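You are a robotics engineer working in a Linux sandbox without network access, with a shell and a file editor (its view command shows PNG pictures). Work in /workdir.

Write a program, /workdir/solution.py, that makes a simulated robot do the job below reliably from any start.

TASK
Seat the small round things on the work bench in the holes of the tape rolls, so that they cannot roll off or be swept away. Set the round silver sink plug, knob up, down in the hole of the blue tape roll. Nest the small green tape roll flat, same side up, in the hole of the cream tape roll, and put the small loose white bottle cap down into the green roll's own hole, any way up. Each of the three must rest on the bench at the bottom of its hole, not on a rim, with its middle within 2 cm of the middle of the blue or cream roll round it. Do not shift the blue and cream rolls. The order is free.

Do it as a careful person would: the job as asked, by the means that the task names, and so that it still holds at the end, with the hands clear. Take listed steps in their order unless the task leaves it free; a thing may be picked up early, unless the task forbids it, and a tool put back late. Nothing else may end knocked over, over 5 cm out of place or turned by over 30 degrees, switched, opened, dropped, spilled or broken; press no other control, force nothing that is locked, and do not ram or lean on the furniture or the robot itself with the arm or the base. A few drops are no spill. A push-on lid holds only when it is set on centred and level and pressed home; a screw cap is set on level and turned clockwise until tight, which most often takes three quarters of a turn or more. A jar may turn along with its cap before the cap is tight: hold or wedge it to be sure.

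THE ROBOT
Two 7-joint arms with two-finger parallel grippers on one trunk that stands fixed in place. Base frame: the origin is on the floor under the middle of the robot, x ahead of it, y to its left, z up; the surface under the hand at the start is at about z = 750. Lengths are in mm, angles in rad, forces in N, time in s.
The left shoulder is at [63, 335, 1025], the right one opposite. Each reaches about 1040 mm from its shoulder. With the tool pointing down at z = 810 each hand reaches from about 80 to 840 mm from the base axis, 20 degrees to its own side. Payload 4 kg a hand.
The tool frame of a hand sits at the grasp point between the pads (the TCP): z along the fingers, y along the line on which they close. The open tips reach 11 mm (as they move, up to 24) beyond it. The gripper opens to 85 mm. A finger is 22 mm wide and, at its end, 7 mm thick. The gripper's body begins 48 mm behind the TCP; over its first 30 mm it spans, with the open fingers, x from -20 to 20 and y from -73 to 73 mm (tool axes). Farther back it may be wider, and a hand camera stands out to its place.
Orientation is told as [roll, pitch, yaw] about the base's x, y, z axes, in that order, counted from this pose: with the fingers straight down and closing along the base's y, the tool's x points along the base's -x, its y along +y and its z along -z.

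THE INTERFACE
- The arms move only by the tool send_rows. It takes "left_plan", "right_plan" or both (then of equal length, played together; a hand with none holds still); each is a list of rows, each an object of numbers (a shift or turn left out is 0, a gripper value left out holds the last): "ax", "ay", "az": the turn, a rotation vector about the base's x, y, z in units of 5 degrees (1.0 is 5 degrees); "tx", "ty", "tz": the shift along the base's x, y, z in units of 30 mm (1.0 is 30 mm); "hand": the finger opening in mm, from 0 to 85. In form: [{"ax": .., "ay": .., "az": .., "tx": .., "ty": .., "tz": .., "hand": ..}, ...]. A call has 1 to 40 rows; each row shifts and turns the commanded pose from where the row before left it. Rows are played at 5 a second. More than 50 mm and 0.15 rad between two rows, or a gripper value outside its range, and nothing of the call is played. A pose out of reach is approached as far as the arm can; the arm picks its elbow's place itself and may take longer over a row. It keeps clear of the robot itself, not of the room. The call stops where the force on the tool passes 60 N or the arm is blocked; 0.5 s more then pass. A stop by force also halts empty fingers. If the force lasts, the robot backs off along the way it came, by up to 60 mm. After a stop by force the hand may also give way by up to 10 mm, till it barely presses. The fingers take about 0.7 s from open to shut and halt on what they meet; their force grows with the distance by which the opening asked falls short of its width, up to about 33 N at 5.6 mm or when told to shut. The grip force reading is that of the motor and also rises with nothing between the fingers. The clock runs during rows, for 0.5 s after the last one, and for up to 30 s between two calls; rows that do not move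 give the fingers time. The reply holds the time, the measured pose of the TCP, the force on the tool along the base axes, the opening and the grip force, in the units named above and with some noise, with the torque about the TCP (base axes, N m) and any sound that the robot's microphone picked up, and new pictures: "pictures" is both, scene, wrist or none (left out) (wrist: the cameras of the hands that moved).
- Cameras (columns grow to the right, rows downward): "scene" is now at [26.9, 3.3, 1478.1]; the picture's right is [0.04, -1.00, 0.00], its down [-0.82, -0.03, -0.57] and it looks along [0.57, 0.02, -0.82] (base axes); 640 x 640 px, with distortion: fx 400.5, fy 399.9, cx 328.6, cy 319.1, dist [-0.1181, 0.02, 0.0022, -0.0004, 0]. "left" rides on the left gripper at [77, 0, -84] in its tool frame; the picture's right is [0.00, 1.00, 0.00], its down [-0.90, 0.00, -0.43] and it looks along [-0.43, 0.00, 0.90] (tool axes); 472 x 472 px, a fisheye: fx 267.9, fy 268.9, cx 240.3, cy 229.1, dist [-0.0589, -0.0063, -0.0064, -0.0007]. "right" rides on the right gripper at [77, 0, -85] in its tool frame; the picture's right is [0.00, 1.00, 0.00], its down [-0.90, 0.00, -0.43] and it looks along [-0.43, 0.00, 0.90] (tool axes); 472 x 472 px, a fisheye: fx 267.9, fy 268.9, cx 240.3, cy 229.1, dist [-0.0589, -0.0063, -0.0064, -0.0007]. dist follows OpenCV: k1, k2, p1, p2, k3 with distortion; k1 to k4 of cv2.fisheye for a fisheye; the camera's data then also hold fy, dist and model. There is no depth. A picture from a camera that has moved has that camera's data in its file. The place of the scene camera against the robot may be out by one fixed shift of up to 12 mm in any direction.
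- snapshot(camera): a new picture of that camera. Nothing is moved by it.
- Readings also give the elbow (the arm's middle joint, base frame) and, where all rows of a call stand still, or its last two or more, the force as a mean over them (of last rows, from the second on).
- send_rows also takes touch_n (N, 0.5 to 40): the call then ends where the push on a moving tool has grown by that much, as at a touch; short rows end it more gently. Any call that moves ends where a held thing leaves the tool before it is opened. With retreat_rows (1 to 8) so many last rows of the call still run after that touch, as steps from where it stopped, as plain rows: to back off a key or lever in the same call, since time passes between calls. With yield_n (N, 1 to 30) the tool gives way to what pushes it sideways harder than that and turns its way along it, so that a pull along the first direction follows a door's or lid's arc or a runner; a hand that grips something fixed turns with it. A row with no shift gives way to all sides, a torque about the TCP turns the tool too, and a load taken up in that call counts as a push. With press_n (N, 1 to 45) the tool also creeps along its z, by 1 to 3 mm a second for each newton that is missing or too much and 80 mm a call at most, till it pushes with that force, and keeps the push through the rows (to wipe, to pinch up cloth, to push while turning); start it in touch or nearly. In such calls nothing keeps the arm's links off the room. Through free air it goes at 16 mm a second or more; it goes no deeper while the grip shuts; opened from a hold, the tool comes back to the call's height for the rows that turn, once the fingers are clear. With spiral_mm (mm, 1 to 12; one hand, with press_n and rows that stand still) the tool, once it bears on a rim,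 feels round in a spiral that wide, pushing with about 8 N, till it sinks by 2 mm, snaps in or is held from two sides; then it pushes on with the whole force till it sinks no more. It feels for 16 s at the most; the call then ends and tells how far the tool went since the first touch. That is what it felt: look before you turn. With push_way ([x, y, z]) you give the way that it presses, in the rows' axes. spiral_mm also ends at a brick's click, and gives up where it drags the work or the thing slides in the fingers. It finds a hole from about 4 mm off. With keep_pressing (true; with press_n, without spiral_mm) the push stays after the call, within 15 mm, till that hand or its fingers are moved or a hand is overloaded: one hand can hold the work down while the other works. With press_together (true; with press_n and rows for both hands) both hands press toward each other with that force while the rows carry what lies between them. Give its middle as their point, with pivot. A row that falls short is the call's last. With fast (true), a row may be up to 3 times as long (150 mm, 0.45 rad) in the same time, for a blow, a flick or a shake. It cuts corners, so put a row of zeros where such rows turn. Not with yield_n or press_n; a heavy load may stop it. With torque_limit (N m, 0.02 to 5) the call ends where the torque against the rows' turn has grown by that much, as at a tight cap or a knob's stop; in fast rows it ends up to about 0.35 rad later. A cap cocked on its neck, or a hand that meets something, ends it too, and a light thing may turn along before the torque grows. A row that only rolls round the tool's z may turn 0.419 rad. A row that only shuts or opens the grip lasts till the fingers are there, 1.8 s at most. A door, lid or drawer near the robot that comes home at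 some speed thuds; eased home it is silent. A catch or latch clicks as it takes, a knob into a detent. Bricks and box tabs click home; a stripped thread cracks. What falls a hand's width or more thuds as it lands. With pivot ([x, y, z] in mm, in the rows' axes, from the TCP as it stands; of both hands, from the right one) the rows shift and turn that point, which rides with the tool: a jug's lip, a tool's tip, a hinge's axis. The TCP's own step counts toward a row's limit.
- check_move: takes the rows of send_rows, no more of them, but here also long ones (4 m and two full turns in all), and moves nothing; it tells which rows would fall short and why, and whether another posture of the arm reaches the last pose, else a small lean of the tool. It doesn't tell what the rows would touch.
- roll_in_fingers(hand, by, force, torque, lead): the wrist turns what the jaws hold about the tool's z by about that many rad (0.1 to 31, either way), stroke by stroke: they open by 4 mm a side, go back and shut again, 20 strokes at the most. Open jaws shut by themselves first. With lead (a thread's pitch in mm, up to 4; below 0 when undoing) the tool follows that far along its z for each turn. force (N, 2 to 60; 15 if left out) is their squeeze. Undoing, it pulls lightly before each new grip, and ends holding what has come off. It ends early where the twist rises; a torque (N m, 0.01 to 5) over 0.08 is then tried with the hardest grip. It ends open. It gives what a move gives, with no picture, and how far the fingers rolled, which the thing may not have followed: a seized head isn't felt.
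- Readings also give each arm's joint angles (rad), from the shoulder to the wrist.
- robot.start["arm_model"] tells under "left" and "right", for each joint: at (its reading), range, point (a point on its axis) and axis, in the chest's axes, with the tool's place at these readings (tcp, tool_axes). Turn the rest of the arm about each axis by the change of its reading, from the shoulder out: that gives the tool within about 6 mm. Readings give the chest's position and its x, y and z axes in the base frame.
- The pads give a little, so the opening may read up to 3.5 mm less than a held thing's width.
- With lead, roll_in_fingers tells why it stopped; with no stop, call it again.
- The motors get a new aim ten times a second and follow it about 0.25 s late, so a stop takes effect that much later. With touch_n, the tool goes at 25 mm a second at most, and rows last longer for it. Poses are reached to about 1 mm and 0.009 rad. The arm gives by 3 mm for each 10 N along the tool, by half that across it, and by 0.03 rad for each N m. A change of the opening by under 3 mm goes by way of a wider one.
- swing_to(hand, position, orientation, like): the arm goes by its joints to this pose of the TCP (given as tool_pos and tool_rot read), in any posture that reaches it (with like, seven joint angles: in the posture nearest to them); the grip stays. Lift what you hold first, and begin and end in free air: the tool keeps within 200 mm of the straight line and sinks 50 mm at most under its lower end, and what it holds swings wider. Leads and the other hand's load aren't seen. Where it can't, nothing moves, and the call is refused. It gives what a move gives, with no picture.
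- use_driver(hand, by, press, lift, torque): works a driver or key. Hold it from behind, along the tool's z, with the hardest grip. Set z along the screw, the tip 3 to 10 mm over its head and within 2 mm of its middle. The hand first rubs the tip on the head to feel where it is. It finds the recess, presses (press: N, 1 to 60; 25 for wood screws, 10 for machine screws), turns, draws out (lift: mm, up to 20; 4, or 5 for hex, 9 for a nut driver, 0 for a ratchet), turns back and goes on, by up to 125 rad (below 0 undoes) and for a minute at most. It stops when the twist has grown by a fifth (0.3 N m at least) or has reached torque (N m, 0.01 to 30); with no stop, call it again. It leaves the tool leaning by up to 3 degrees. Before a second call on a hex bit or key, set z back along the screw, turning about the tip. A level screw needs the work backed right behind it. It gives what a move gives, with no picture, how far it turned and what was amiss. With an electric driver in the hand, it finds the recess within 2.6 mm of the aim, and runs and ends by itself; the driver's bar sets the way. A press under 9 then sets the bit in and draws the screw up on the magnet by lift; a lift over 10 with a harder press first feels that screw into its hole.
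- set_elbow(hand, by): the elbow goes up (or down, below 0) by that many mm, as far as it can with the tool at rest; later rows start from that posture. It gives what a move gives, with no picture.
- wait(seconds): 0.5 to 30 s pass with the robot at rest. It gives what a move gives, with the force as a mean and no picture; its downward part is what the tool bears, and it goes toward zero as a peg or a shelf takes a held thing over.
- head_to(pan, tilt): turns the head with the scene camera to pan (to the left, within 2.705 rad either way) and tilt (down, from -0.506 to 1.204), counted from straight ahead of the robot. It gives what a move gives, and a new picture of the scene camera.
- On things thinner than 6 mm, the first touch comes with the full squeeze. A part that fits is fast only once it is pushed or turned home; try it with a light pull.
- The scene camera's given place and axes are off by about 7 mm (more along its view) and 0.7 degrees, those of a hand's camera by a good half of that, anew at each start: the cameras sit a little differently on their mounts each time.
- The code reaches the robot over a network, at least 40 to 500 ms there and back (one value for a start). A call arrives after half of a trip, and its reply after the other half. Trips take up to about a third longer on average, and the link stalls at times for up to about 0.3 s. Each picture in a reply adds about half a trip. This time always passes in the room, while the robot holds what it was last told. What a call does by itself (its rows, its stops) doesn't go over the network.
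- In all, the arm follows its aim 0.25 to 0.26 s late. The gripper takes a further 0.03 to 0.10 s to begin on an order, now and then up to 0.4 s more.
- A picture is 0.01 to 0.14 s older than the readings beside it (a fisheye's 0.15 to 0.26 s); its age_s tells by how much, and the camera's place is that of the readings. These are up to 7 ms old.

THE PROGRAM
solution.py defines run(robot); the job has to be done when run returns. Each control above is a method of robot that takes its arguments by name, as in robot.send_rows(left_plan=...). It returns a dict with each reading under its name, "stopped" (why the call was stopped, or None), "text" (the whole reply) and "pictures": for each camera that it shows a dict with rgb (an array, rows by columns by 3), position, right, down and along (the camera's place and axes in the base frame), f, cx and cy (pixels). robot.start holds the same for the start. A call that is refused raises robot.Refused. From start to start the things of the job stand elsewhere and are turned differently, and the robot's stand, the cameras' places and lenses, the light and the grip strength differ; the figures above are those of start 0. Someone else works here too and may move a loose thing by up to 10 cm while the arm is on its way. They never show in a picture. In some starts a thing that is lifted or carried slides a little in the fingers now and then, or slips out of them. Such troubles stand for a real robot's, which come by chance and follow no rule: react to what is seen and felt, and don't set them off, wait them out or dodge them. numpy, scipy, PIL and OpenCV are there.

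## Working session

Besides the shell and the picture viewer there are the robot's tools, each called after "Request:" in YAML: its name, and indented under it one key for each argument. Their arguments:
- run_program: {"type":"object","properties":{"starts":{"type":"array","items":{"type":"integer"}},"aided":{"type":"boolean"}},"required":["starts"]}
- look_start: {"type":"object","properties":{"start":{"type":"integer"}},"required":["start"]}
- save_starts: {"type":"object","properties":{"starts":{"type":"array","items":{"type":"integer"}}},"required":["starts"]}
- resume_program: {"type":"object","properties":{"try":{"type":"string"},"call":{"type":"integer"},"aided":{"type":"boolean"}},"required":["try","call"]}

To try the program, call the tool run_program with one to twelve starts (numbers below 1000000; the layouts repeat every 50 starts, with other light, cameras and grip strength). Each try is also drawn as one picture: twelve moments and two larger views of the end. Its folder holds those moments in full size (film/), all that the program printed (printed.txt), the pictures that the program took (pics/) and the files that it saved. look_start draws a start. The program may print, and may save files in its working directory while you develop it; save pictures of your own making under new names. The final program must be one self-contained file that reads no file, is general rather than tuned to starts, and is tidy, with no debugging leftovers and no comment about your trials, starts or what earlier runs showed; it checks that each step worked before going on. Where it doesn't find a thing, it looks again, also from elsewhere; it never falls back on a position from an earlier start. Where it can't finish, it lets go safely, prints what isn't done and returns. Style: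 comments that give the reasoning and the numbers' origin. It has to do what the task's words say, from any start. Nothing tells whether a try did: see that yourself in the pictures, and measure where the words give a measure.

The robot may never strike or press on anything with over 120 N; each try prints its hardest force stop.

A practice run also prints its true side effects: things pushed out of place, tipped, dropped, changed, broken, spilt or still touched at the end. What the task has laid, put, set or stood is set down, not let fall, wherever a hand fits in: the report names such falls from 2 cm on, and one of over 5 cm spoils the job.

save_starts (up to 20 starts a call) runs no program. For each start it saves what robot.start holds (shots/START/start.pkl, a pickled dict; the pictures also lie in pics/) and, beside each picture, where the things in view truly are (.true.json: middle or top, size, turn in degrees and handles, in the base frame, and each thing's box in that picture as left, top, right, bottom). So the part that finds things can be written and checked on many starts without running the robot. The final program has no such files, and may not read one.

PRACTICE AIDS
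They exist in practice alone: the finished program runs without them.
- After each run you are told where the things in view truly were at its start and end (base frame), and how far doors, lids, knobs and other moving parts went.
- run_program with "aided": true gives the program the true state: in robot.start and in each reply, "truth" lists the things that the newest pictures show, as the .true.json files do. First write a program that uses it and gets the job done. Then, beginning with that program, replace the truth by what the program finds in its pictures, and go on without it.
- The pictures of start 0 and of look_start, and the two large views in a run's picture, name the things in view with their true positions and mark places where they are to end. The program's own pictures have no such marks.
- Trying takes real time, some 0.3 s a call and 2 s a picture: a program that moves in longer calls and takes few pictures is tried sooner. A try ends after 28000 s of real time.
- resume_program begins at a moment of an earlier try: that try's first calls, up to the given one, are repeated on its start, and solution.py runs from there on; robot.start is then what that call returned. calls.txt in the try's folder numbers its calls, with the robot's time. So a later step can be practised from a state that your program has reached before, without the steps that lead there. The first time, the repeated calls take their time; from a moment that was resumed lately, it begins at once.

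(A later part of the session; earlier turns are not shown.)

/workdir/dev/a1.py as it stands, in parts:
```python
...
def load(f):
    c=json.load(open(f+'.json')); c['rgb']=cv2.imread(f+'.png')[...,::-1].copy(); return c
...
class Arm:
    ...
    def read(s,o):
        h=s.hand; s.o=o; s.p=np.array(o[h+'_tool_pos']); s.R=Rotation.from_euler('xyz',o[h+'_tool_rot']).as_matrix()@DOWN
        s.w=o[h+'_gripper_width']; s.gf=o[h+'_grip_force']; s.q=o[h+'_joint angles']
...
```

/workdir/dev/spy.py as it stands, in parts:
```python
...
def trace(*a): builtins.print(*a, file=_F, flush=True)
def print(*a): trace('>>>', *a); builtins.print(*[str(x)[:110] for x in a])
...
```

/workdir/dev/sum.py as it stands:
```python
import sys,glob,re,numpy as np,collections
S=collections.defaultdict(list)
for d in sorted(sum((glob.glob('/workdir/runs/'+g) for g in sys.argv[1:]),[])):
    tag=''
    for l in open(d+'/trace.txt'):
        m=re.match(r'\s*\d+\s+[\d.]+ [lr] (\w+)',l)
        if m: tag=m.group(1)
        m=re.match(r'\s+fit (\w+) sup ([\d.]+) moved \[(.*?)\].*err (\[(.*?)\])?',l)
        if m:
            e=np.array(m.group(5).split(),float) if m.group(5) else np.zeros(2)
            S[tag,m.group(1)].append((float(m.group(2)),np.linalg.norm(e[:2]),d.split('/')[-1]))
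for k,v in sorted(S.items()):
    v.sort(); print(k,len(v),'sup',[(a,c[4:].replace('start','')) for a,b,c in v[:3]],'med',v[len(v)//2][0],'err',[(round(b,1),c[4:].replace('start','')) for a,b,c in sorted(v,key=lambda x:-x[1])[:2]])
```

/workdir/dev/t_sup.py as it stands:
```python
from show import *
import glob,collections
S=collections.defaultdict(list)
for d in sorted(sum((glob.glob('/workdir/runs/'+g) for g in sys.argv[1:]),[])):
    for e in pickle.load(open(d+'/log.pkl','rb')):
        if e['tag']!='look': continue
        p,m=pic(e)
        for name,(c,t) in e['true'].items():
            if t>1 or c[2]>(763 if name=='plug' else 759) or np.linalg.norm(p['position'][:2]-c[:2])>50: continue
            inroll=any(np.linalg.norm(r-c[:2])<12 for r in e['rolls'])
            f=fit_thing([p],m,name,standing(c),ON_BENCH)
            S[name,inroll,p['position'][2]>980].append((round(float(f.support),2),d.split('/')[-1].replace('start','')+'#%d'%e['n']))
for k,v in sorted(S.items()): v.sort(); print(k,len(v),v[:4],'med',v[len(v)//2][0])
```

Request:
run_program:
  starts: [51,52,54,55,58,59,60,61,62,64,65,66]
  aided: true

```text
start 51: the program ran to its end; ended at 146 s after 55 calls; force stops 0; side effects: none; picture: runs/019_start51/film.png
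truly, at the start (base frame, mm): plug middle [824.0, 317.0, 763.0], turned 129.0 degrees; work bench top [1027.0, 67.0, 750.0], turned -135.0 degrees; insulating tape middle [747.0, 118.0, 759.0], turned 155.0 degrees; yellow oil bottle cap middle [750.0, 14.0, 759.0], turned -135.0 degrees; masking tape middle [575.0, -29.0, 762.0], turned -135.0 degrees; masking tape middle [431.0, -67.0, 762.0], turned -135.0 degrees; grey buffing cloth middle [717.0, -368.0, 759.0]; yellow polishing cloth middle [836.0, -223.0, 754.0]; orange applicator sponge middle [863.0, -144.0, 762.0]; yellow glue pack middle [805.0, -441.0, 881.0], turned -133.0 degrees; paper cup middle [910.0, -100.0, 778.0], turned -135.0 degrees
truly, at the end (base frame, mm): plug middle [431.0, -68.0, 763.0], turned 82.0 degrees; work bench top [1027.0, 67.0, 750.0], turned -135.0 degrees; insulating tape middle [574.0, -32.0, 759.0], turned 142.0 degrees; yellow oil bottle cap middle [575.0, -33.0, 759.0], turned -146.0 degrees; matt black helmet middle [349.0, -670.0, 764.0], turned -45.0 degrees; white glaze bottle cap middle [816.0, -523.0, 883.0], turned -135.0 degrees; yellow glue pack middle [805.0, -441.0, 881.0], turned -133.0 degrees; yellow oil bottle middle [789.0, -496.0, 821.0], turned -135.0 degrees; grey buffing cloth middle [717.0, -368.0, 759.0]; matt black helmet visor middle [278.0, -740.0, 734.0], turned to -0.0 degrees (shut 0.0, open 75.0); brown compound tub lid middle [839.0, -467.0, 860.0], turned -135.0 degrees
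truly, parts that move: matt black helmet visor turns from 0 (shut) to 75 (open) degrees: -0 at the start, -0 to -0 on the way, -0 at the end; black and yellow helmet visor turns from 0 (shut) to 75 (open) degrees: -0 at the start, -0 to -0 on the way, -0 at the end; grey helmet visor turns from 0 (shut) to 75 (open) degrees: -0 at the start, -0 to -0 on the way, -0 at the end; white helmet visor turns from 0 (shut) to 75 (open) degrees: -0 at the start, -0 to -0 on the way, -0 at the end
Done: the plug, the green roll and the cap are seen seated.

start 52: the program ran to its end; ended at 179 s after 71 calls; force stops 0; side effects: none; picture: runs/019_start52/film.png
truly, at the start (base frame, mm): plug middle [924.0, 196.0, 763.0], turned -17.0 degrees; work bench top [1063.0, 32.0, 750.0], turned -135.0 degrees; insulating tape middle [772.0, 112.0, 759.0], turned -64.0 degrees; yellow oil bottle cap middle [785.0, -21.0, 759.0], turned -135.0 degrees; masking tape middle [595.0, -191.0, 762.0], turned -135.0 degrees; masking tape middle [501.0, -95.0, 762.0], turned -135.0 degrees; grey buffing cloth middle [752.0, -404.0, 759.0]; yellow polishing cloth middle [871.0, -259.0, 754.0]; orange applicator sponge middle [898.0, -179.0, 762.0]; yellow glue pack middle [840.0, -476.0, 881.0], turned -133.0 degrees
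truly, at the end (base frame, mm): plug middle [595.0, -191.0, 763.0], turned -53.0 degrees; work bench top [1063.0, 32.0, 750.0], turned -135.0 degrees; insulating tape middle [495.0, -91.0, 759.0], turned -89.0 degrees; yellow oil bottle cap middle [492.0, -93.0, 759.0], turned -147.0 degrees; matt black helmet middle [384.0, -705.0, 764.0], turned -45.0 degrees; yellow glue pack middle [840.0, -476.0, 881.0], turned -133.0 degrees; white glaze bottle cap middle [851.0, -558.0, 883.0], turned -135.0 degrees
truly, parts that move: black and yellow helmet visor turns from 0 (shut) to 75 (open) degrees: -0 at the start, -0 to -0 on the way, -0 at the end; grey helmet visor turns from 0 (shut) to 75 (open) degrees: -0 at the start, -0 to -0 on the way, -0 at the end; white helmet visor turns from 0 (shut) to 75 (open) degrees: -0 at the start, -0 to -0 on the way, -0 at the end
green roll: it slipped out of the fingers; looking again
cap: stopped in row 13 (left hand): the held thing left the tool; the commanded pose is now the measured one; 
Done: the plug, the green roll and the cap are seen seated.

start 54: the program ran to its end; ended at 160 s after 65 calls; force stops 0; side effects: none; picture: runs/019_start54/film.png
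truly, at the start (base frame, mm): plug middle [793.0, 207.0, 763.0], turned -153.0 degrees; work bench top [992.0, 32.0, 750.0], turned -135.0 degrees; insulating tape middle [885.0, 262.0, 759.0], turned 152.0 degrees; yellow oil bottle cap middle [714.0, -21.0, 759.0], turned -135.0 degrees; masking tape middle [573.0, -147.0, 762.0], turned -135.0 degrees; masking tape middle [444.0, 33.0, 762.0], turned -135.0 degrees; grey buffing cloth middle [682.0, -404.0, 759.0]; yellow glue pack middle [770.0, -476.0, 881.0], turned -133.0 degrees; yellow polishing cloth middle [801.0, -259.0, 754.0]; orange applicator sponge middle [827.0, -179.0, 762.0]; brown compound tub lid middle [803.0, -502.0, 860.0], turned -135.0 degrees; paper cup middle [875.0, -135.0, 778.0], turned -135.0 degrees
truly, at the end (base frame, mm): plug middle [573.0, -146.0, 763.0], turned 172.0 degrees; work bench top [992.0, 32.0, 750.0], turned -135.0 degrees; insulating tape middle [444.0, 32.0, 759.0], turned 128.0 degrees; yellow oil bottle cap middle [445.0, 30.0, 759.0], turned -146.0 degrees; matt black helmet middle [313.0, -705.0, 764.0], turned -45.0 degrees; yellow glue pack middle [770.0, -476.0, 881.0], turned -133.0 degrees; white glaze bottle cap middle [780.0, -558.0, 883.0], turned -135.0 degrees; yellow oil bottle middle [754.0, -531.0, 821.0], turned -135.0 degrees; grey buffing cloth middle [682.0, -404.0, 759.0]; brown compound tub lid middle [803.0, -502.0, 860.0], turned -135.0 degrees; white glaze bottle middle [781.0, -557.0, 821.0], turned -135.0 degrees; paper towel middle [843.0, -513.0, 865.0]
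truly, parts that move: grey helmet visor turns from 0 (shut) to 75 (open) degrees: -0 at the start, -0 to -0 on the way, -0 at the end; white helmet visor turns from 0 (shut) to 75 (open) degrees: -0 at the start, -0 to -0 on the way, -0 at the end
plug: stopped in row 10 (left hand): the held thing left the tool; the commanded pose is now the measured one;
Done: the plug, the green roll and the cap are seen seated.

start 55: the program ran to its end; ended at 148 s after 56 calls; force stops 0; side effects: none; picture: runs/019_start55/film.png
truly, at the start (base frame, mm): plug middle [960.0, 114.0, 763.0], turned -55.0 degrees; work bench top [1063.0, 32.0, 750.0], turned -135.0 degrees; insulating tape middle [735.0, 91.0, 759.0], turned -151.0 degrees; yellow oil bottle cap middle [785.0, -21.0, 759.0], turned -135.0 degrees; masking tape middle [668.0, -234.0, 762.0], turned -135.0 degrees; masking tape middle [491.0, -85.0, 762.0], turned -135.0 degrees; grey buffing cloth middle [752.0, -404.0, 759.0]; yellow glue pack middle [840.0, -476.0, 881.0], turned -133.0 degrees; yellow polishing cloth middle [871.0, -259.0, 754.0]; yellow oil bottle middle [824.0, -531.0, 821.0], turned -135.0 degrees; brown compound tub lid middle [874.0, -502.0, 860.0], turned -135.0 degrees; orange applicator sponge middle [898.0, -179.0, 762.0]; white glaze bottle cap middle [851.0, -558.0, 883.0], turned -135.0 degrees; cork sanding block middle [890.0, -437.0, 772.0], turned -132.0 degrees; brown compound tub middle [875.0, -501.0, 808.0], turned -135.0 degrees; white glaze bottle middle [852.0, -557.0, 821.0], turned -135.0 degrees
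truly, at the end (base frame, mm): plug middle [666.0, -234.0, 763.0], turned -84.0 degrees; work bench top [1063.0, 32.0, 750.0], turned -135.0 degrees; insulating tape middle [488.0, -85.0, 759.0], turned -178.0 degrees; yellow oil bottle cap middle [489.0, -86.0, 759.0], turned -157.0 degrees; matt black helmet middle [384.0, -705.0, 764.0], turned -45.0 degrees; yellow glue pack middle [840.0, -476.0, 881.0], turned -133.0 degrees; white glaze bottle cap middle [851.0, -558.0, 883.0], turned -135.0 degrees
truly, parts that move: grey helmet visor turns from 0 (shut) to 75 (open) degrees: -0 at the start, -0 to -0 on the way, -0 at the end; white helmet visor turns from 0 (shut) to 75 (open) degrees: -0 at the start, -0 to -0 on the way, -0 at the end; black and yellow helmet visor turns from 0 (shut) to 75 (open) degrees: -0 at the start, -0 to -0 on the way, -0 at the end
Done: the plug, the green roll and the cap are seen seated.

start 58: the program ran to its end; ended at 168 s after 54 calls; force stops 0; side effects: none; picture: runs/019_start58/film.png
truly, at the start (base frame, mm): plug middle [768.0, 178.0, 763.0], turned -122.0 degrees; work bench top [1027.0, 67.0, 750.0], turned -135.0 degrees; insulating tape middle [737.0, 277.0, 759.0], turned 51.0 degrees; yellow oil bottle cap middle [750.0, 14.0, 759.0], turned -135.0 degrees; masking tape middle [605.0, 37.0, 762.0], turned -135.0 degrees; masking tape middle [595.0, -190.0, 762.0], turned -135.0 degrees
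truly, at the end (base frame, mm): plug middle [594.0, -189.0, 763.0], turned -154.0 degrees; work bench top [1027.0, 67.0, 750.0], turned -135.0 degrees; insulating tape middle [611.0, 41.0, 759.0], turned 28.0 degrees; yellow oil bottle cap middle [612.0, 41.0, 759.0], turned -136.0 degrees; matt black helmet middle [349.0, -670.0, 764.0], turned -45.0 degrees; white glaze bottle cap middle [816.0, -523.0, 883.0], turned -135.0 degrees; yellow glue pack middle [805.0, -441.0, 881.0], turned -133.0 degrees; yellow oil bottle middle [789.0, -496.0, 821.0], turned -135.0 degrees; grey buffing cloth middle [717.0, -368.0, 759.0]; matt black helmet visor middle [278.0, -740.0, 734.0], turned to -0.0 degrees (shut 0.0, open 75.0); brown compound tub lid middle [839.0, -467.0, 860.0], turned -135.0 degrees
truly, parts that move: matt black helmet visor turns from 0 (shut) to 75 (open) degrees: -0 at the start, -0 to -0 on the way, -0 at the end; grey helmet visor turns from 0 (shut) to 75 (open) degrees: -0 at the start, -0 to -0 on the way, -0 at the end; white helmet visor turns from 0 (shut) to 75 (open) degrees: -0 at the start, -0 to -0 on the way, -0 at the end
Done: the plug, the green roll and the cap are seen seated.

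start 59: the program ran to its end; ended at 167 s after 67 calls; force stops 0; side effects: none; picture: runs/019_start59/film.png
truly, at the start (base frame, mm): plug middle [734.0, 149.0, 763.0], turned 98.0 degrees; work bench top [992.0, 32.0, 750.0], turned -135.0 degrees; insulating tape middle [600.0, 172.0, 759.0], turned 8.0 degrees; yellow oil bottle cap middle [714.0, -21.0, 759.0], turned -135.0 degrees; masking tape middle [417.0, -76.0, 762.0], turned -135.0 degrees; masking tape middle [508.0, 74.0, 762.0], turned -135.0 degrees; grey buffing cloth middle [682.0, -404.0, 759.0]; yellow glue pack middle [770.0, -476.0, 881.0], turned -133.0 degrees; yellow polishing cloth middle [801.0, -259.0, 754.0]; orange applicator sponge middle [827.0, -179.0, 762.0]; paper cup middle [875.0, -135.0, 778.0], turned -135.0 degrees
truly, at the end (base frame, mm): plug middle [415.0, -75.0, 763.0], turned 63.0 degrees; work bench top [992.0, 32.0, 750.0], turned -135.0 degrees; insulating tape middle [509.0, 73.0, 759.0], turned -3.0 degrees; yellow oil bottle cap middle [507.0, 69.0, 759.0], turned -130.0 degrees; matt black helmet middle [313.0, -705.0, 764.0], turned -45.0 degrees; yellow glue pack middle [770.0, -476.0, 881.0], turned -133.0 degrees; white glaze bottle cap middle [780.0, -558.0, 883.0], turned -135.0 degrees; yellow oil bottle middle [754.0, -531.0, 821.0], turned -135.0 degrees; grey buffing cloth middle [682.0, -404.0, 759.0]; brown compound tub lid middle [803.0, -502.0, 860.0], turned -135.0 degrees; white glaze bottle middle [781.0, -557.0, 821.0], turned -135.0 degrees; paper towel middle [843.0, -513.0, 865.0]
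truly, parts that move: grey helmet visor turns from 0 (shut) to 75 (open) degrees: -0 at the start, -0 to -0 on the way, -0 at the end; black and yellow helmet visor turns from 0 (shut) to 75 (open) degrees: -0 at the start, -0 to -0 on the way, -0 at the end; white helmet visor turns from 0 (shut) to 75 (open) degrees: -0 at the start, -0 to -0 on the way, -0 at the end
cap: stopped in row 8 (left hand): the held thing left the tool; the commanded pose is now the measured one; l
Done: the plug, the green roll and the cap are seen seated.

start 60: the program ran to its end; ended at 148 s after 57 calls; force stops 0; side effects: none; picture: runs/019_start60/film.png
truly, at the start (base frame, mm): plug middle [923.0, 152.0, 763.0], turned 27.0 degrees; work bench top [1063.0, 32.0, 750.0], turned -135.0 degrees; insulating tape middle [841.0, 386.0, 759.0], turned 48.0 degrees; yellow oil bottle cap middle [785.0, -21.0, 759.0], turned -135.0 degrees; masking tape middle [622.0, -141.0, 762.0], turned -135.0 degrees; masking tape middle [779.0, 198.0, 762.0], turned -135.0 degrees
truly, at the end (base frame, mm): plug middle [623.0, -142.0, 763.0], turned -2.0 degrees; work bench top [1063.0, 32.0, 750.0], turned -135.0 degrees; insulating tape middle [780.0, 201.0, 759.0], turned 34.0 degrees; yellow oil bottle cap middle [779.0, 201.0, 759.0], turned -119.0 degrees; matt black helmet middle [384.0, -705.0, 764.0], turned -45.0 degrees; yellow glue pack middle [840.0, -476.0, 881.0], turned -133.0 degrees; white glaze bottle cap middle [851.0, -558.0, 883.0], turned -135.0 degrees
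truly, parts that move: grey helmet visor turns from 0 (shut) to 75 (open) degrees: -0 at the start, -0 to -0 on the way, -0 at the end; white helmet visor turns from 0 (shut) to 75 (open) degrees: -0 at the start, -0 to -0 on the way, -0 at the end; black and yellow helmet visor turns from 0 (shut) to 75 (open) degrees: -0 at the start, -0 to -0 on the way, -0 at the end
Done: the plug, the green roll and the cap are seen seated.

start 61: the program ran to its end; ended at 177 s after 72 calls; force stops 0; side effects: none; picture: runs/019_start61/film.png
truly, at the start (base frame, mm): plug middle [991.0, -15.0, 763.0], turned -154.0 degrees; work bench top [1027.0, -3.0, 750.0], turned -135.0 degrees; insulating tape middle [898.0, 211.0, 759.0], turned 94.0 degrees; yellow oil bottle cap middle [750.0, -56.0, 759.0], turned -135.0 degrees; masking tape middle [602.0, -249.0, 762.0], turned -135.0 degrees; masking tape middle [669.0, 132.0, 762.0], turned -135.0 degrees; grey buffing cloth middle [717.0, -439.0, 759.0]; yellow polishing cloth middle [836.0, -294.0, 754.0]; orange applicator sponge middle [863.0, -215.0, 762.0]; paper cup middle [910.0, -170.0, 778.0], turned -135.0 degrees; yellow glue pack middle [805.0, -511.0, 881.0], turned -133.0 degrees
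truly, at the end (base frame, mm): plug middle [602.0, -249.0, 763.0], turned -165.0 degrees; work bench top [1027.0, -3.0, 750.0], turned -135.0 degrees; insulating tape middle [669.0, 131.0, 759.0], turned 86.0 degrees; yellow oil bottle cap middle [671.0, 132.0, 759.0], turned -124.0 degrees; matt black helmet middle [349.0, -740.0, 764.0], turned -45.0 degrees; yellow glue pack middle [805.0, -511.0, 881.0], turned -133.0 degrees; white glaze bottle cap middle [816.0, -594.0, 883.0], turned -135.0 degrees; grey buffing cloth middle [717.0, -439.0, 759.0]; yellow oil bottle middle [789.0, -566.0, 821.0], turned -135.0 degrees; brown compound tub lid middle [839.0, -538.0, 860.0], turned -135.0 degrees; masking tape middle [602.0, -249.0, 762.0], turned -135.0 degrees
truly, parts that move: white helmet visor turns from 0 (shut) to 75 (open) degrees: -0 at the start, -0 to -0 on the way, -0 at the end; black and yellow helmet visor turns from 0 (shut) to 75 (open) degrees: -0 at the start, -0 to -0 on the way, -0 at the end; grey helmet visor turns from 0 (shut) to 75 (open) degrees: -0 at the start, -0 to -0 on the way, -0 at the end
Done: the plug, the green roll and the cap are seen seated.

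start 62: the program ran to its end; ended at 157 s after 61 calls; force stops 0; side effects: none; picture: runs/019_start62/film.png
truly, at the start (base frame, mm): plug middle [964.0, 84.0, 763.0], turned -7.0 degrees; work bench top [1027.0, -3.0, 750.0], turned -135.0 degrees; insulating tape middle [743.0, 36.0, 759.0], turned 58.0 degrees; yellow oil bottle cap middle [750.0, -56.0, 759.0], turned -135.0 degrees; masking tape middle [479.0, -136.0, 762.0], turned -135.0 degrees; masking tape middle [612.0, -32.0, 762.0], turned -135.0 degrees; grey buffing cloth middle [717.0, -439.0, 759.0]; yellow glue pack middle [805.0, -511.0, 881.0], turned -133.0 degrees; yellow polishing cloth middle [836.0, -294.0, 754.0]
truly, at the end (base frame, mm): plug middle [481.0, -137.0, 763.0], turned -47.0 degrees; work bench top [1027.0, -3.0, 750.0], turned -135.0 degrees; insulating tape middle [612.0, -30.0, 759.0], turned 39.0 degrees; yellow oil bottle cap middle [613.0, -27.0, 759.0], turned -137.0 degrees; matt black helmet middle [349.0, -740.0, 764.0], turned -45.0 degrees; yellow glue pack middle [805.0, -511.0, 881.0], turned -133.0 degrees; white glaze bottle cap middle [816.0, -594.0, 883.0], turned -135.0 degrees; grey buffing cloth middle [717.0, -439.0, 759.0]; yellow oil bottle middle [789.0, -566.0, 821.0], turned -135.0 degrees; brown compound tub lid middle [839.0, -538.0, 860.0], turned -135.0 degrees
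truly, parts that move: black and yellow helmet visor turns from 0 (shut) to 75 (open) degrees: -0 at the start, -0 to -0 on the way, -0 at the end; grey helmet visor turns from 0 (shut) to 75 (open) degrees: -0 at the start, -0 to -0 on the way, -0 at the end; white helmet visor turns from 0 (shut) to 75 (open) degrees: -0 at the start, -0 to -0 on the way, -0 at the end
Done: the plug, the green roll and the cap are seen seated.

start 64: the program ran to its end; ended at 136 s after 54 calls; force stops 0; side effects: none; picture: runs/019_start64/film.png
truly, at the start (base frame, mm): plug middle [779.0, -40.0, 763.0], turned 108.0 degrees; work bench top [1027.0, -74.0, 750.0], turned -135.0 degrees; insulating tape middle [837.0, 205.0, 759.0], turned 12.0 degrees; yellow oil bottle cap middle [750.0, -127.0, 759.0], turned -135.0 degrees; masking tape middle [533.0, -155.0, 762.0], turned -135.0 degrees; masking tape middle [623.0, 14.0, 762.0], turned -135.0 degrees; orange applicator sponge middle [863.0, -286.0, 762.0]; yellow polishing cloth middle [836.0, -365.0, 754.0]; grey buffing cloth middle [717.0, -510.0, 759.0]; paper cup middle [910.0, -241.0, 778.0], turned -135.0 degrees
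truly, at the end (base frame, mm): plug middle [533.0, -155.0, 763.0], turned 90.0 degrees; work bench top [1027.0, -74.0, 750.0], turned -135.0 degrees; insulating tape middle [624.0, 16.0, 759.0], turned -8.0 degrees; yellow oil bottle cap middle [625.0, 19.0, 759.0], turned -130.0 degrees; yellow glue pack middle [805.0, -582.0, 881.0], turned -133.0 degrees; grey buffing cloth middle [717.0, -510.0, 759.0]; matt black helmet middle [349.0, -811.0, 764.0], turned -45.0 degrees; white glaze bottle cap middle [816.0, -664.0, 883.0], turned -135.0 degrees; yellow oil bottle middle [789.0, -637.0, 821.0], turned -135.0 degrees
truly, parts that move: white helmet visor turns from 0 (shut) to 75 (open) degrees: -0 at the start, -0 to -0 on the way, -0 at the end; grey helmet visor turns from 0 (shut) to 75 (open) degrees: -0 at the start, -0 to -0 on the way, -0 at the end
Done: the plug, the green roll and the cap are seen seated.

start 65: the program ran to its end; ended at 165 s after 66 calls; force stops 0; side effects: none; picture: runs/019_start65/film.png
truly, at the start (base frame, mm): plug middle [900.0, 111.0, 763.0], turned 151.0 degrees; work bench top [1027.0, -4.0, 750.0], turned -135.0 degrees; insulating tape middle [751.0, 64.0, 759.0], turned -22.0 degrees; yellow oil bottle cap middle [750.0, -57.0, 759.0], turned -135.0 degrees; masking tape middle [650.0, -261.0, 762.0], turned -135.0 degrees; masking tape middle [462.0, -60.0, 762.0], turned -135.0 degrees; grey buffing cloth middle [717.0, -439.0, 759.0]; yellow glue pack middle [805.0, -511.0, 881.0], turned -133.0 degrees; yellow polishing cloth middle [836.0, -294.0, 754.0]; orange applicator sponge middle [863.0, -215.0, 762.0]; brown compound tub lid middle [838.0, -538.0, 860.0],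 turned -135.0 degrees; yellow oil bottle middle [789.0, -567.0, 821.0], turned -135.0 degrees; cork sanding block middle [855.0, -473.0, 772.0], turned -132.0 degrees; paper cup middle [910.0, -170.0, 778.0], turned -135.0 degrees; white glaze bottle cap middle [816.0, -594.0, 883.0], turned -135.0 degrees; brown compound tub middle [839.0, -537.0, 808.0], turned -135.0 degrees
truly, at the end (base frame, mm): plug middle [649.0, -261.0, 763.0], turned 116.0 degrees; work bench top [1027.0, -4.0, 750.0], turned -135.0 degrees; insulating tape middle [463.0, -63.0, 759.0], turned -45.0 degrees; yellow oil bottle cap middle [463.0, -65.0, 759.0], turned -152.0 degrees; matt black helmet middle [349.0, -740.0, 764.0], turned -45.0 degrees; yellow glue pack middle [805.0, -511.0, 881.0], turned -133.0 degrees; white glaze bottle cap middle [816.0, -594.0, 883.0], turned -135.0 degrees; grey buffing cloth middle [717.0, -439.0, 759.0]; yellow oil bottle middle [789.0, -567.0, 821.0], turned -135.0 degrees; brown compound tub lid middle [838.0, -538.0, 860.0], turned -135.0 degrees
truly, parts that move: white helmet visor turns from 0 (shut) to 75 (open) degrees: -0 at the start, -0 to -0 on the way, -0 at the end; grey helmet visor turns from 0 (shut) to 75 (open) degrees: -0 at the start, -0 to -0 on the way, -0 at the end
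plug: stopped in row 12 (left hand): the held thing left the tool; the commanded pose is now the measured one;
Done: the plug, the green roll and the cap are seen seated.

start 66: the program ran to its end; ended at 158 s after 59 calls; force stops 0; side effects: none; picture: runs/019_start66/film.png
truly, at the start (base frame, mm): plug middle [915.0, 37.0, 763.0], turned -80.0 degrees; work bench top [992.0, 32.0, 750.0], turned -135.0 degrees; insulating tape middle [886.0, 183.0, 759.0], turned 131.0 degrees; yellow oil bottle cap middle [714.0, -21.0, 759.0], turned -135.0 degrees; masking tape middle [567.0, -219.0, 762.0], turned -135.0 degrees; masking tape middle [473.0, 67.0, 762.0], turned -135.0 degrees; grey buffing cloth middle [682.0, -404.0, 759.0]; yellow glue pack middle [770.0, -476.0, 881.0], turned -133.0 degrees; yellow polishing cloth middle [801.0, -259.0, 754.0]; orange applicator sponge middle [827.0, -179.0, 762.0]
truly, at the end (base frame, mm): plug middle [566.0, -218.0, 763.0], turned -109.0 degrees; work bench top [992.0, 32.0, 750.0], turned -135.0 degrees; insulating tape middle [477.0, 70.0, 759.0], turned 106.0 degrees; yellow oil bottle cap middle [476.0, 69.0, 759.0], turned -139.0 degrees; matt black helmet middle [313.0, -705.0, 764.0], turned -45.0 degrees; yellow glue pack middle [770.0, -476.0, 881.0], turned -133.0 degrees; white glaze bottle cap middle [780.0, -558.0, 883.0], turned -135.0 degrees; yellow oil bottle middle [754.0, -531.0, 821.0], turned -135.0 degrees; grey buffing cloth middle [682.0, -404.0, 759.0]; brown compound tub lid middle [803.0, -502.0, 860.0], turned -135.0 degrees; white glaze bottle middle [781.0, -557.0, 821.0], turned -135.0 degrees; paper towel middle [843.0, -513.0, 865.0]
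truly, parts that move: grey helmet visor turns from 0 (shut) to 75 (open) degrees: -0 at the start, -0 to -0 on the way, -0 at the end; white helmet visor turns from 0 (shut) to 75 (open) degrees: -0 at the start, -0 to -0 on the way, -0 at the end
Done: the plug, the green roll and the cap are seen seated.
```

```bash
cd /workdir/dev && python3 sum.py '01[89]_*' | cut -c1-170; python3 - <<'E'
import pickle,glob,numpy as np
o=[]
for d in sorted(glob.glob('/workdir/runs/01[689]_*')):
    L=pickle.load(open(d+'/log.pkl','rb')); a,b=L[0]['rolls'],L[-1]['rolls']
    o.append(d[14:].replace('start','')+':%.1f'%max(min(np.linalg.norm(x-y) for y in b) for x in a))
print(' '.join(o))
E
grep -h -c "head_to" ../runs/019_*/trace.txt | tr '\n' ' '; grep -h cpu ../runs/019_*/trace.txt | cut -c1-9 | tr '\n' ' '; grep -B6 -A6 "it slipped" ../runs/019_start52/trace.txt | sed -e 's/ q \[[^]]*\]//' | cut -c1-120
```

```text
('calibrate', 'blue') 37 sup [(0.02, '62'), (0.03, '61'), (0.03, '61')] med 0.11 err [(np.float64(95.5), '61'), (np.float64(93.5), '51')]
('calibrate', 'cream') 176 sup [(0.0, '55'), (0.0, '58'), (0.0, '61')] med 0.1 err [(np.float64(180.1), '54'), (np.float64(168.8), '66')]
('carry', 'blue') 13 sup [(0.4, '62'), (0.41, '66'), (0.41, '56')] med 0.58 err [(np.float64(1.1), '62'), (np.float64(1.1), '59')]
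('carry', 'cap') 26 sup [(0.24, '64'), (0.25, '62'), (0.37, '65')] med 0.6 err [(np.float64(2.0), '64'), (np.float64(1.3), '62')]
('carry', 'cream') 13 sup [(0.49, '54'), (0.5, '66'), (0.54, '59')] med 0.6 err [(np.float64(0.9), '59'), (np.float64(0.8), '55')]
('carry', 'green') 39 sup [(0.46, '58'), (0.52, '54'), (0.52, '55')] med 0.67 err [(np.float64(1.5), '59'), (np.float64(1.0), '62')]
('carry', 'plug') 26 sup [(0.51, '51'), (0.64, '56'), (0.67, '64')] med 0.72 err [(np.float64(1.2), '56'), (np.float64(1.1), '56')]
('pick', 'cap') 15 sup [(0.71, '60'), (0.72, '64'), (0.73, '59')] med 0.77 err [(np.float64(0.8), '51'), (np.float64(0.8), '59')]
('pick', 'green') 15 sup [(0.86, '60'), (0.98, '54'), (0.98, '64')] med 1.0 err [(np.float64(1.0), '56'), (np.float64(0.9), '62')]
('pick', 'plug') 16 sup [(0.79, '61'), (0.79, '54'), (0.79, '62')] med 0.86 err [(np.float64(1.0), '62'), (np.float64(0.9), '61')]
016_103:0.0 016_50:1.0 016_56:0.0 016_57:0.0 016_63:0.0 016_67:0.0 016_68:0.0 016_69:0.0 018_56:0.0 019_51:0.0 019_52:0.0 019_54:0.0 019_55:0.0 019_58:0.0 019_59:0.0 019_60:0.0 019_61:0.0 019_62:0.0 019_64:0.0 019_65:0.0 019_66:0.0
1 1 1 1 1 1 1 1 2 1 1 1 cpu 19.77 cpu 29.69 cpu 24.75 cpu 23.12 cpu 24.36 cpu 26.09 cpu 22.78 cpu 24.21 cpu 22.02 cpu 21.84 cpu 23.79 cpu 19.97       fit green sup 1.0 moved [-0.3 -0.5  0. ] err [-0.  -0.8  0.5] 0
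 26   87.3 l pick       n8  [769.8 111.5 781.3] w 84.7 0.1  
 27   89.0 l pick       n1  [769.9 111.5 781.3] w 60.0 17.0  
    route [772.  111.2] [530. -60.] [500.5 -94.9]
 28   92.2 l carry      n13 [589.3 -16.9 796.8] w 53.0 0.1  
          truth green ((589.0, -19.0, 759.0), 0)
>>> green roll: it slipped out of the fingers; looking again
 29   93.3 l clear_hand n1  [589.3 -16.8 796.6] w 73.3 0.0  
 30   94.6 l clear_hand n3  [588.9 -16.2 828.8] w 73.3 0.1  
 31   96.4 l look       n6  [469.  -64.  825.3] w 85.4 0.1  
    look cream 60.0 green [1.9 1.  0.5] blue [0.2 0.2] cream [-0.4  0.2]
 32   99.7 l look       n6  [554.4   7.2 824. ] w 85.4 0.0  
    look green 60.0 green [0.5 0.1 0.5] blue [0.2 0.2] cream [-0.4  0.2] cap [-2.  -0.8  0. ]
```

```bash
cd /workdir/dev && python3 t_sup.py '01[689]_*' | cut -c1-200; grep -B7 -A5 "^ *[1-9][0-9] head_to" ../runs/019_start62/trace.txt | sed -e 's/ q \[[^]]*\]//' | cut -c1-130; python3 - <<'E'
import glob,re,collections
S=collections.defaultdict(list)
for d in sorted(glob.glob('/workdir/runs/008*')+glob.glob('/workdir/runs/01*')):
    T=open(d+'/trace.txt').read().split('\n'); tag=''; held=None
    for i,l in enumerate(T):
        if m:=re.match(r'\s*\d+\s+[\d.]+ [lr] (\w+)',l): tag=m[1]
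        if m:=re.match(r"\s+plan \('(\w+)'",l): held=m[1]
        if (m:=re.match(r'\s+fit (\w+) sup ([\d.]+) .* (\d+)?$',l)) and tag=='carry' and m[1]==held and held!='cap': S[held].append((float(m[2]),m[3],d[14:].replace('start','')))
for k,v in S.items(): print(k,len(v),sorted(v,key=lambda x:x[0])[:14])
E
```

```text
('cap', False, np.False_) 22 [(1.0, '016_103#50'), (1.0, '016_50#50'), (1.0, '016_57#61'), (1.0, '016_63#46')] med 1.0
('cap', True, np.False_) 40 [(0.76, '016_67#54'), (0.76, '016_67#56'), (0.88, '019_66#56'), (0.93, '016_103#66')] med 1.0
('green', False, np.False_) 27 [(0.88, '019_60#26'), (0.92, '016_68#30'), (0.99, '016_50#25'), (0.99, '016_69#36')] med 1.0
('green', False, np.True_) 6 [(0.88, '019_60#25'), (0.98, '019_52#23'), (0.99, '019_58#25'), (1.0, '016_69#31')] med 1.0
('green', True, np.False_) 82 [(0.81, '019_52#68'), (0.81, '019_52#70'), (0.89, '018_56#62'), (0.89, '018_56#64')] med 1.0
('plug', False, np.False_) 24 [(0.61, '019_62#10'), (0.92, '016_67#11'), (0.97, '016_103#10'), (0.97, '019_60#11')] med 1.0
('plug', False, np.True_) 19 [(0.99, '019_51#9'), (1.0, '016_103#9'), (1.0, '016_50#10'), (1.0, '016_57#10')] med 1.0
('plug', True, np.False_) 40 [(0.83, '019_51#23'), (0.83, '019_51#53'), (0.83, '019_62#59'), (0.86, '019_62#28')] med 1.0
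  8   36.1 l look       n11 [ 450.3 -103.   823.9] w 85.3 0.1  
    look blue 60.0 cream [0.1 0.1] blue [0.7 0.6]
  9   40.9 l look       n15 [916.   99.8 922.7] w 85.3 0.0  
    look plug 160.0 plug [0.3 1.1 0.5]
 10   44.1 l look       n6  [920.5  96.2 825. ] w 85.3 0.1  
    look plug 60.0 
 11   51.2 l head_view  n27 [ 173.7  748.8 1081.4] w 85.3 0.1  
 12 head_to {'pan': 0.20750000000000002, 'tilt': 0.9}
 13   59.1 l look       n29 [916.2  99.  926. ] w 85.3 0.0  
    look plug 160.0 plug [0.5 1.6 0.5]
 14   62.0 l look       n6  [919.8  95.2 826.1] w 85.3 0.1  
    look plug 60.0 plug [0.2 0.5 0.5]
    plan ('plug', 'blue') left 0 44 True
plug 114 [(0.46, '0', '013_18'), (0.47, '2', '010_0'), (0.47, '0', '014_15'), (0.51, '0', '019_51'), (0.56, '0', '010_16'), (0.57, '0', '010_12'), (0.58, '0', '016_57'), (0.64, '0', '010_2'), (0.64, '0', '016_68'), (0.64, '0', '018_56'), (0.65, '0', '010_17'), (0.65, '0', '013_13'), (0.65, '0', '013_6'), (0.67, '0', '010_0')]
green 118 [(0.62, '1', '019_54'), (0.63, '0', '010_12'), (0.63, '0', '016_103'), (0.63, '0', '016_67'), (0.64, '0', '008_3'), (0.64, '0', '019_55'), (0.64, '1', '019_62'), (0.65, '1', '010_16'), (0.65, '0', '013_19'), (0.65, '0', '014_2'), (0.65, '0', '015_7'), (0.65, '0', '016_50'), (0.66, '0', '008_11'), (0.66, '0', '010_53')]
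```

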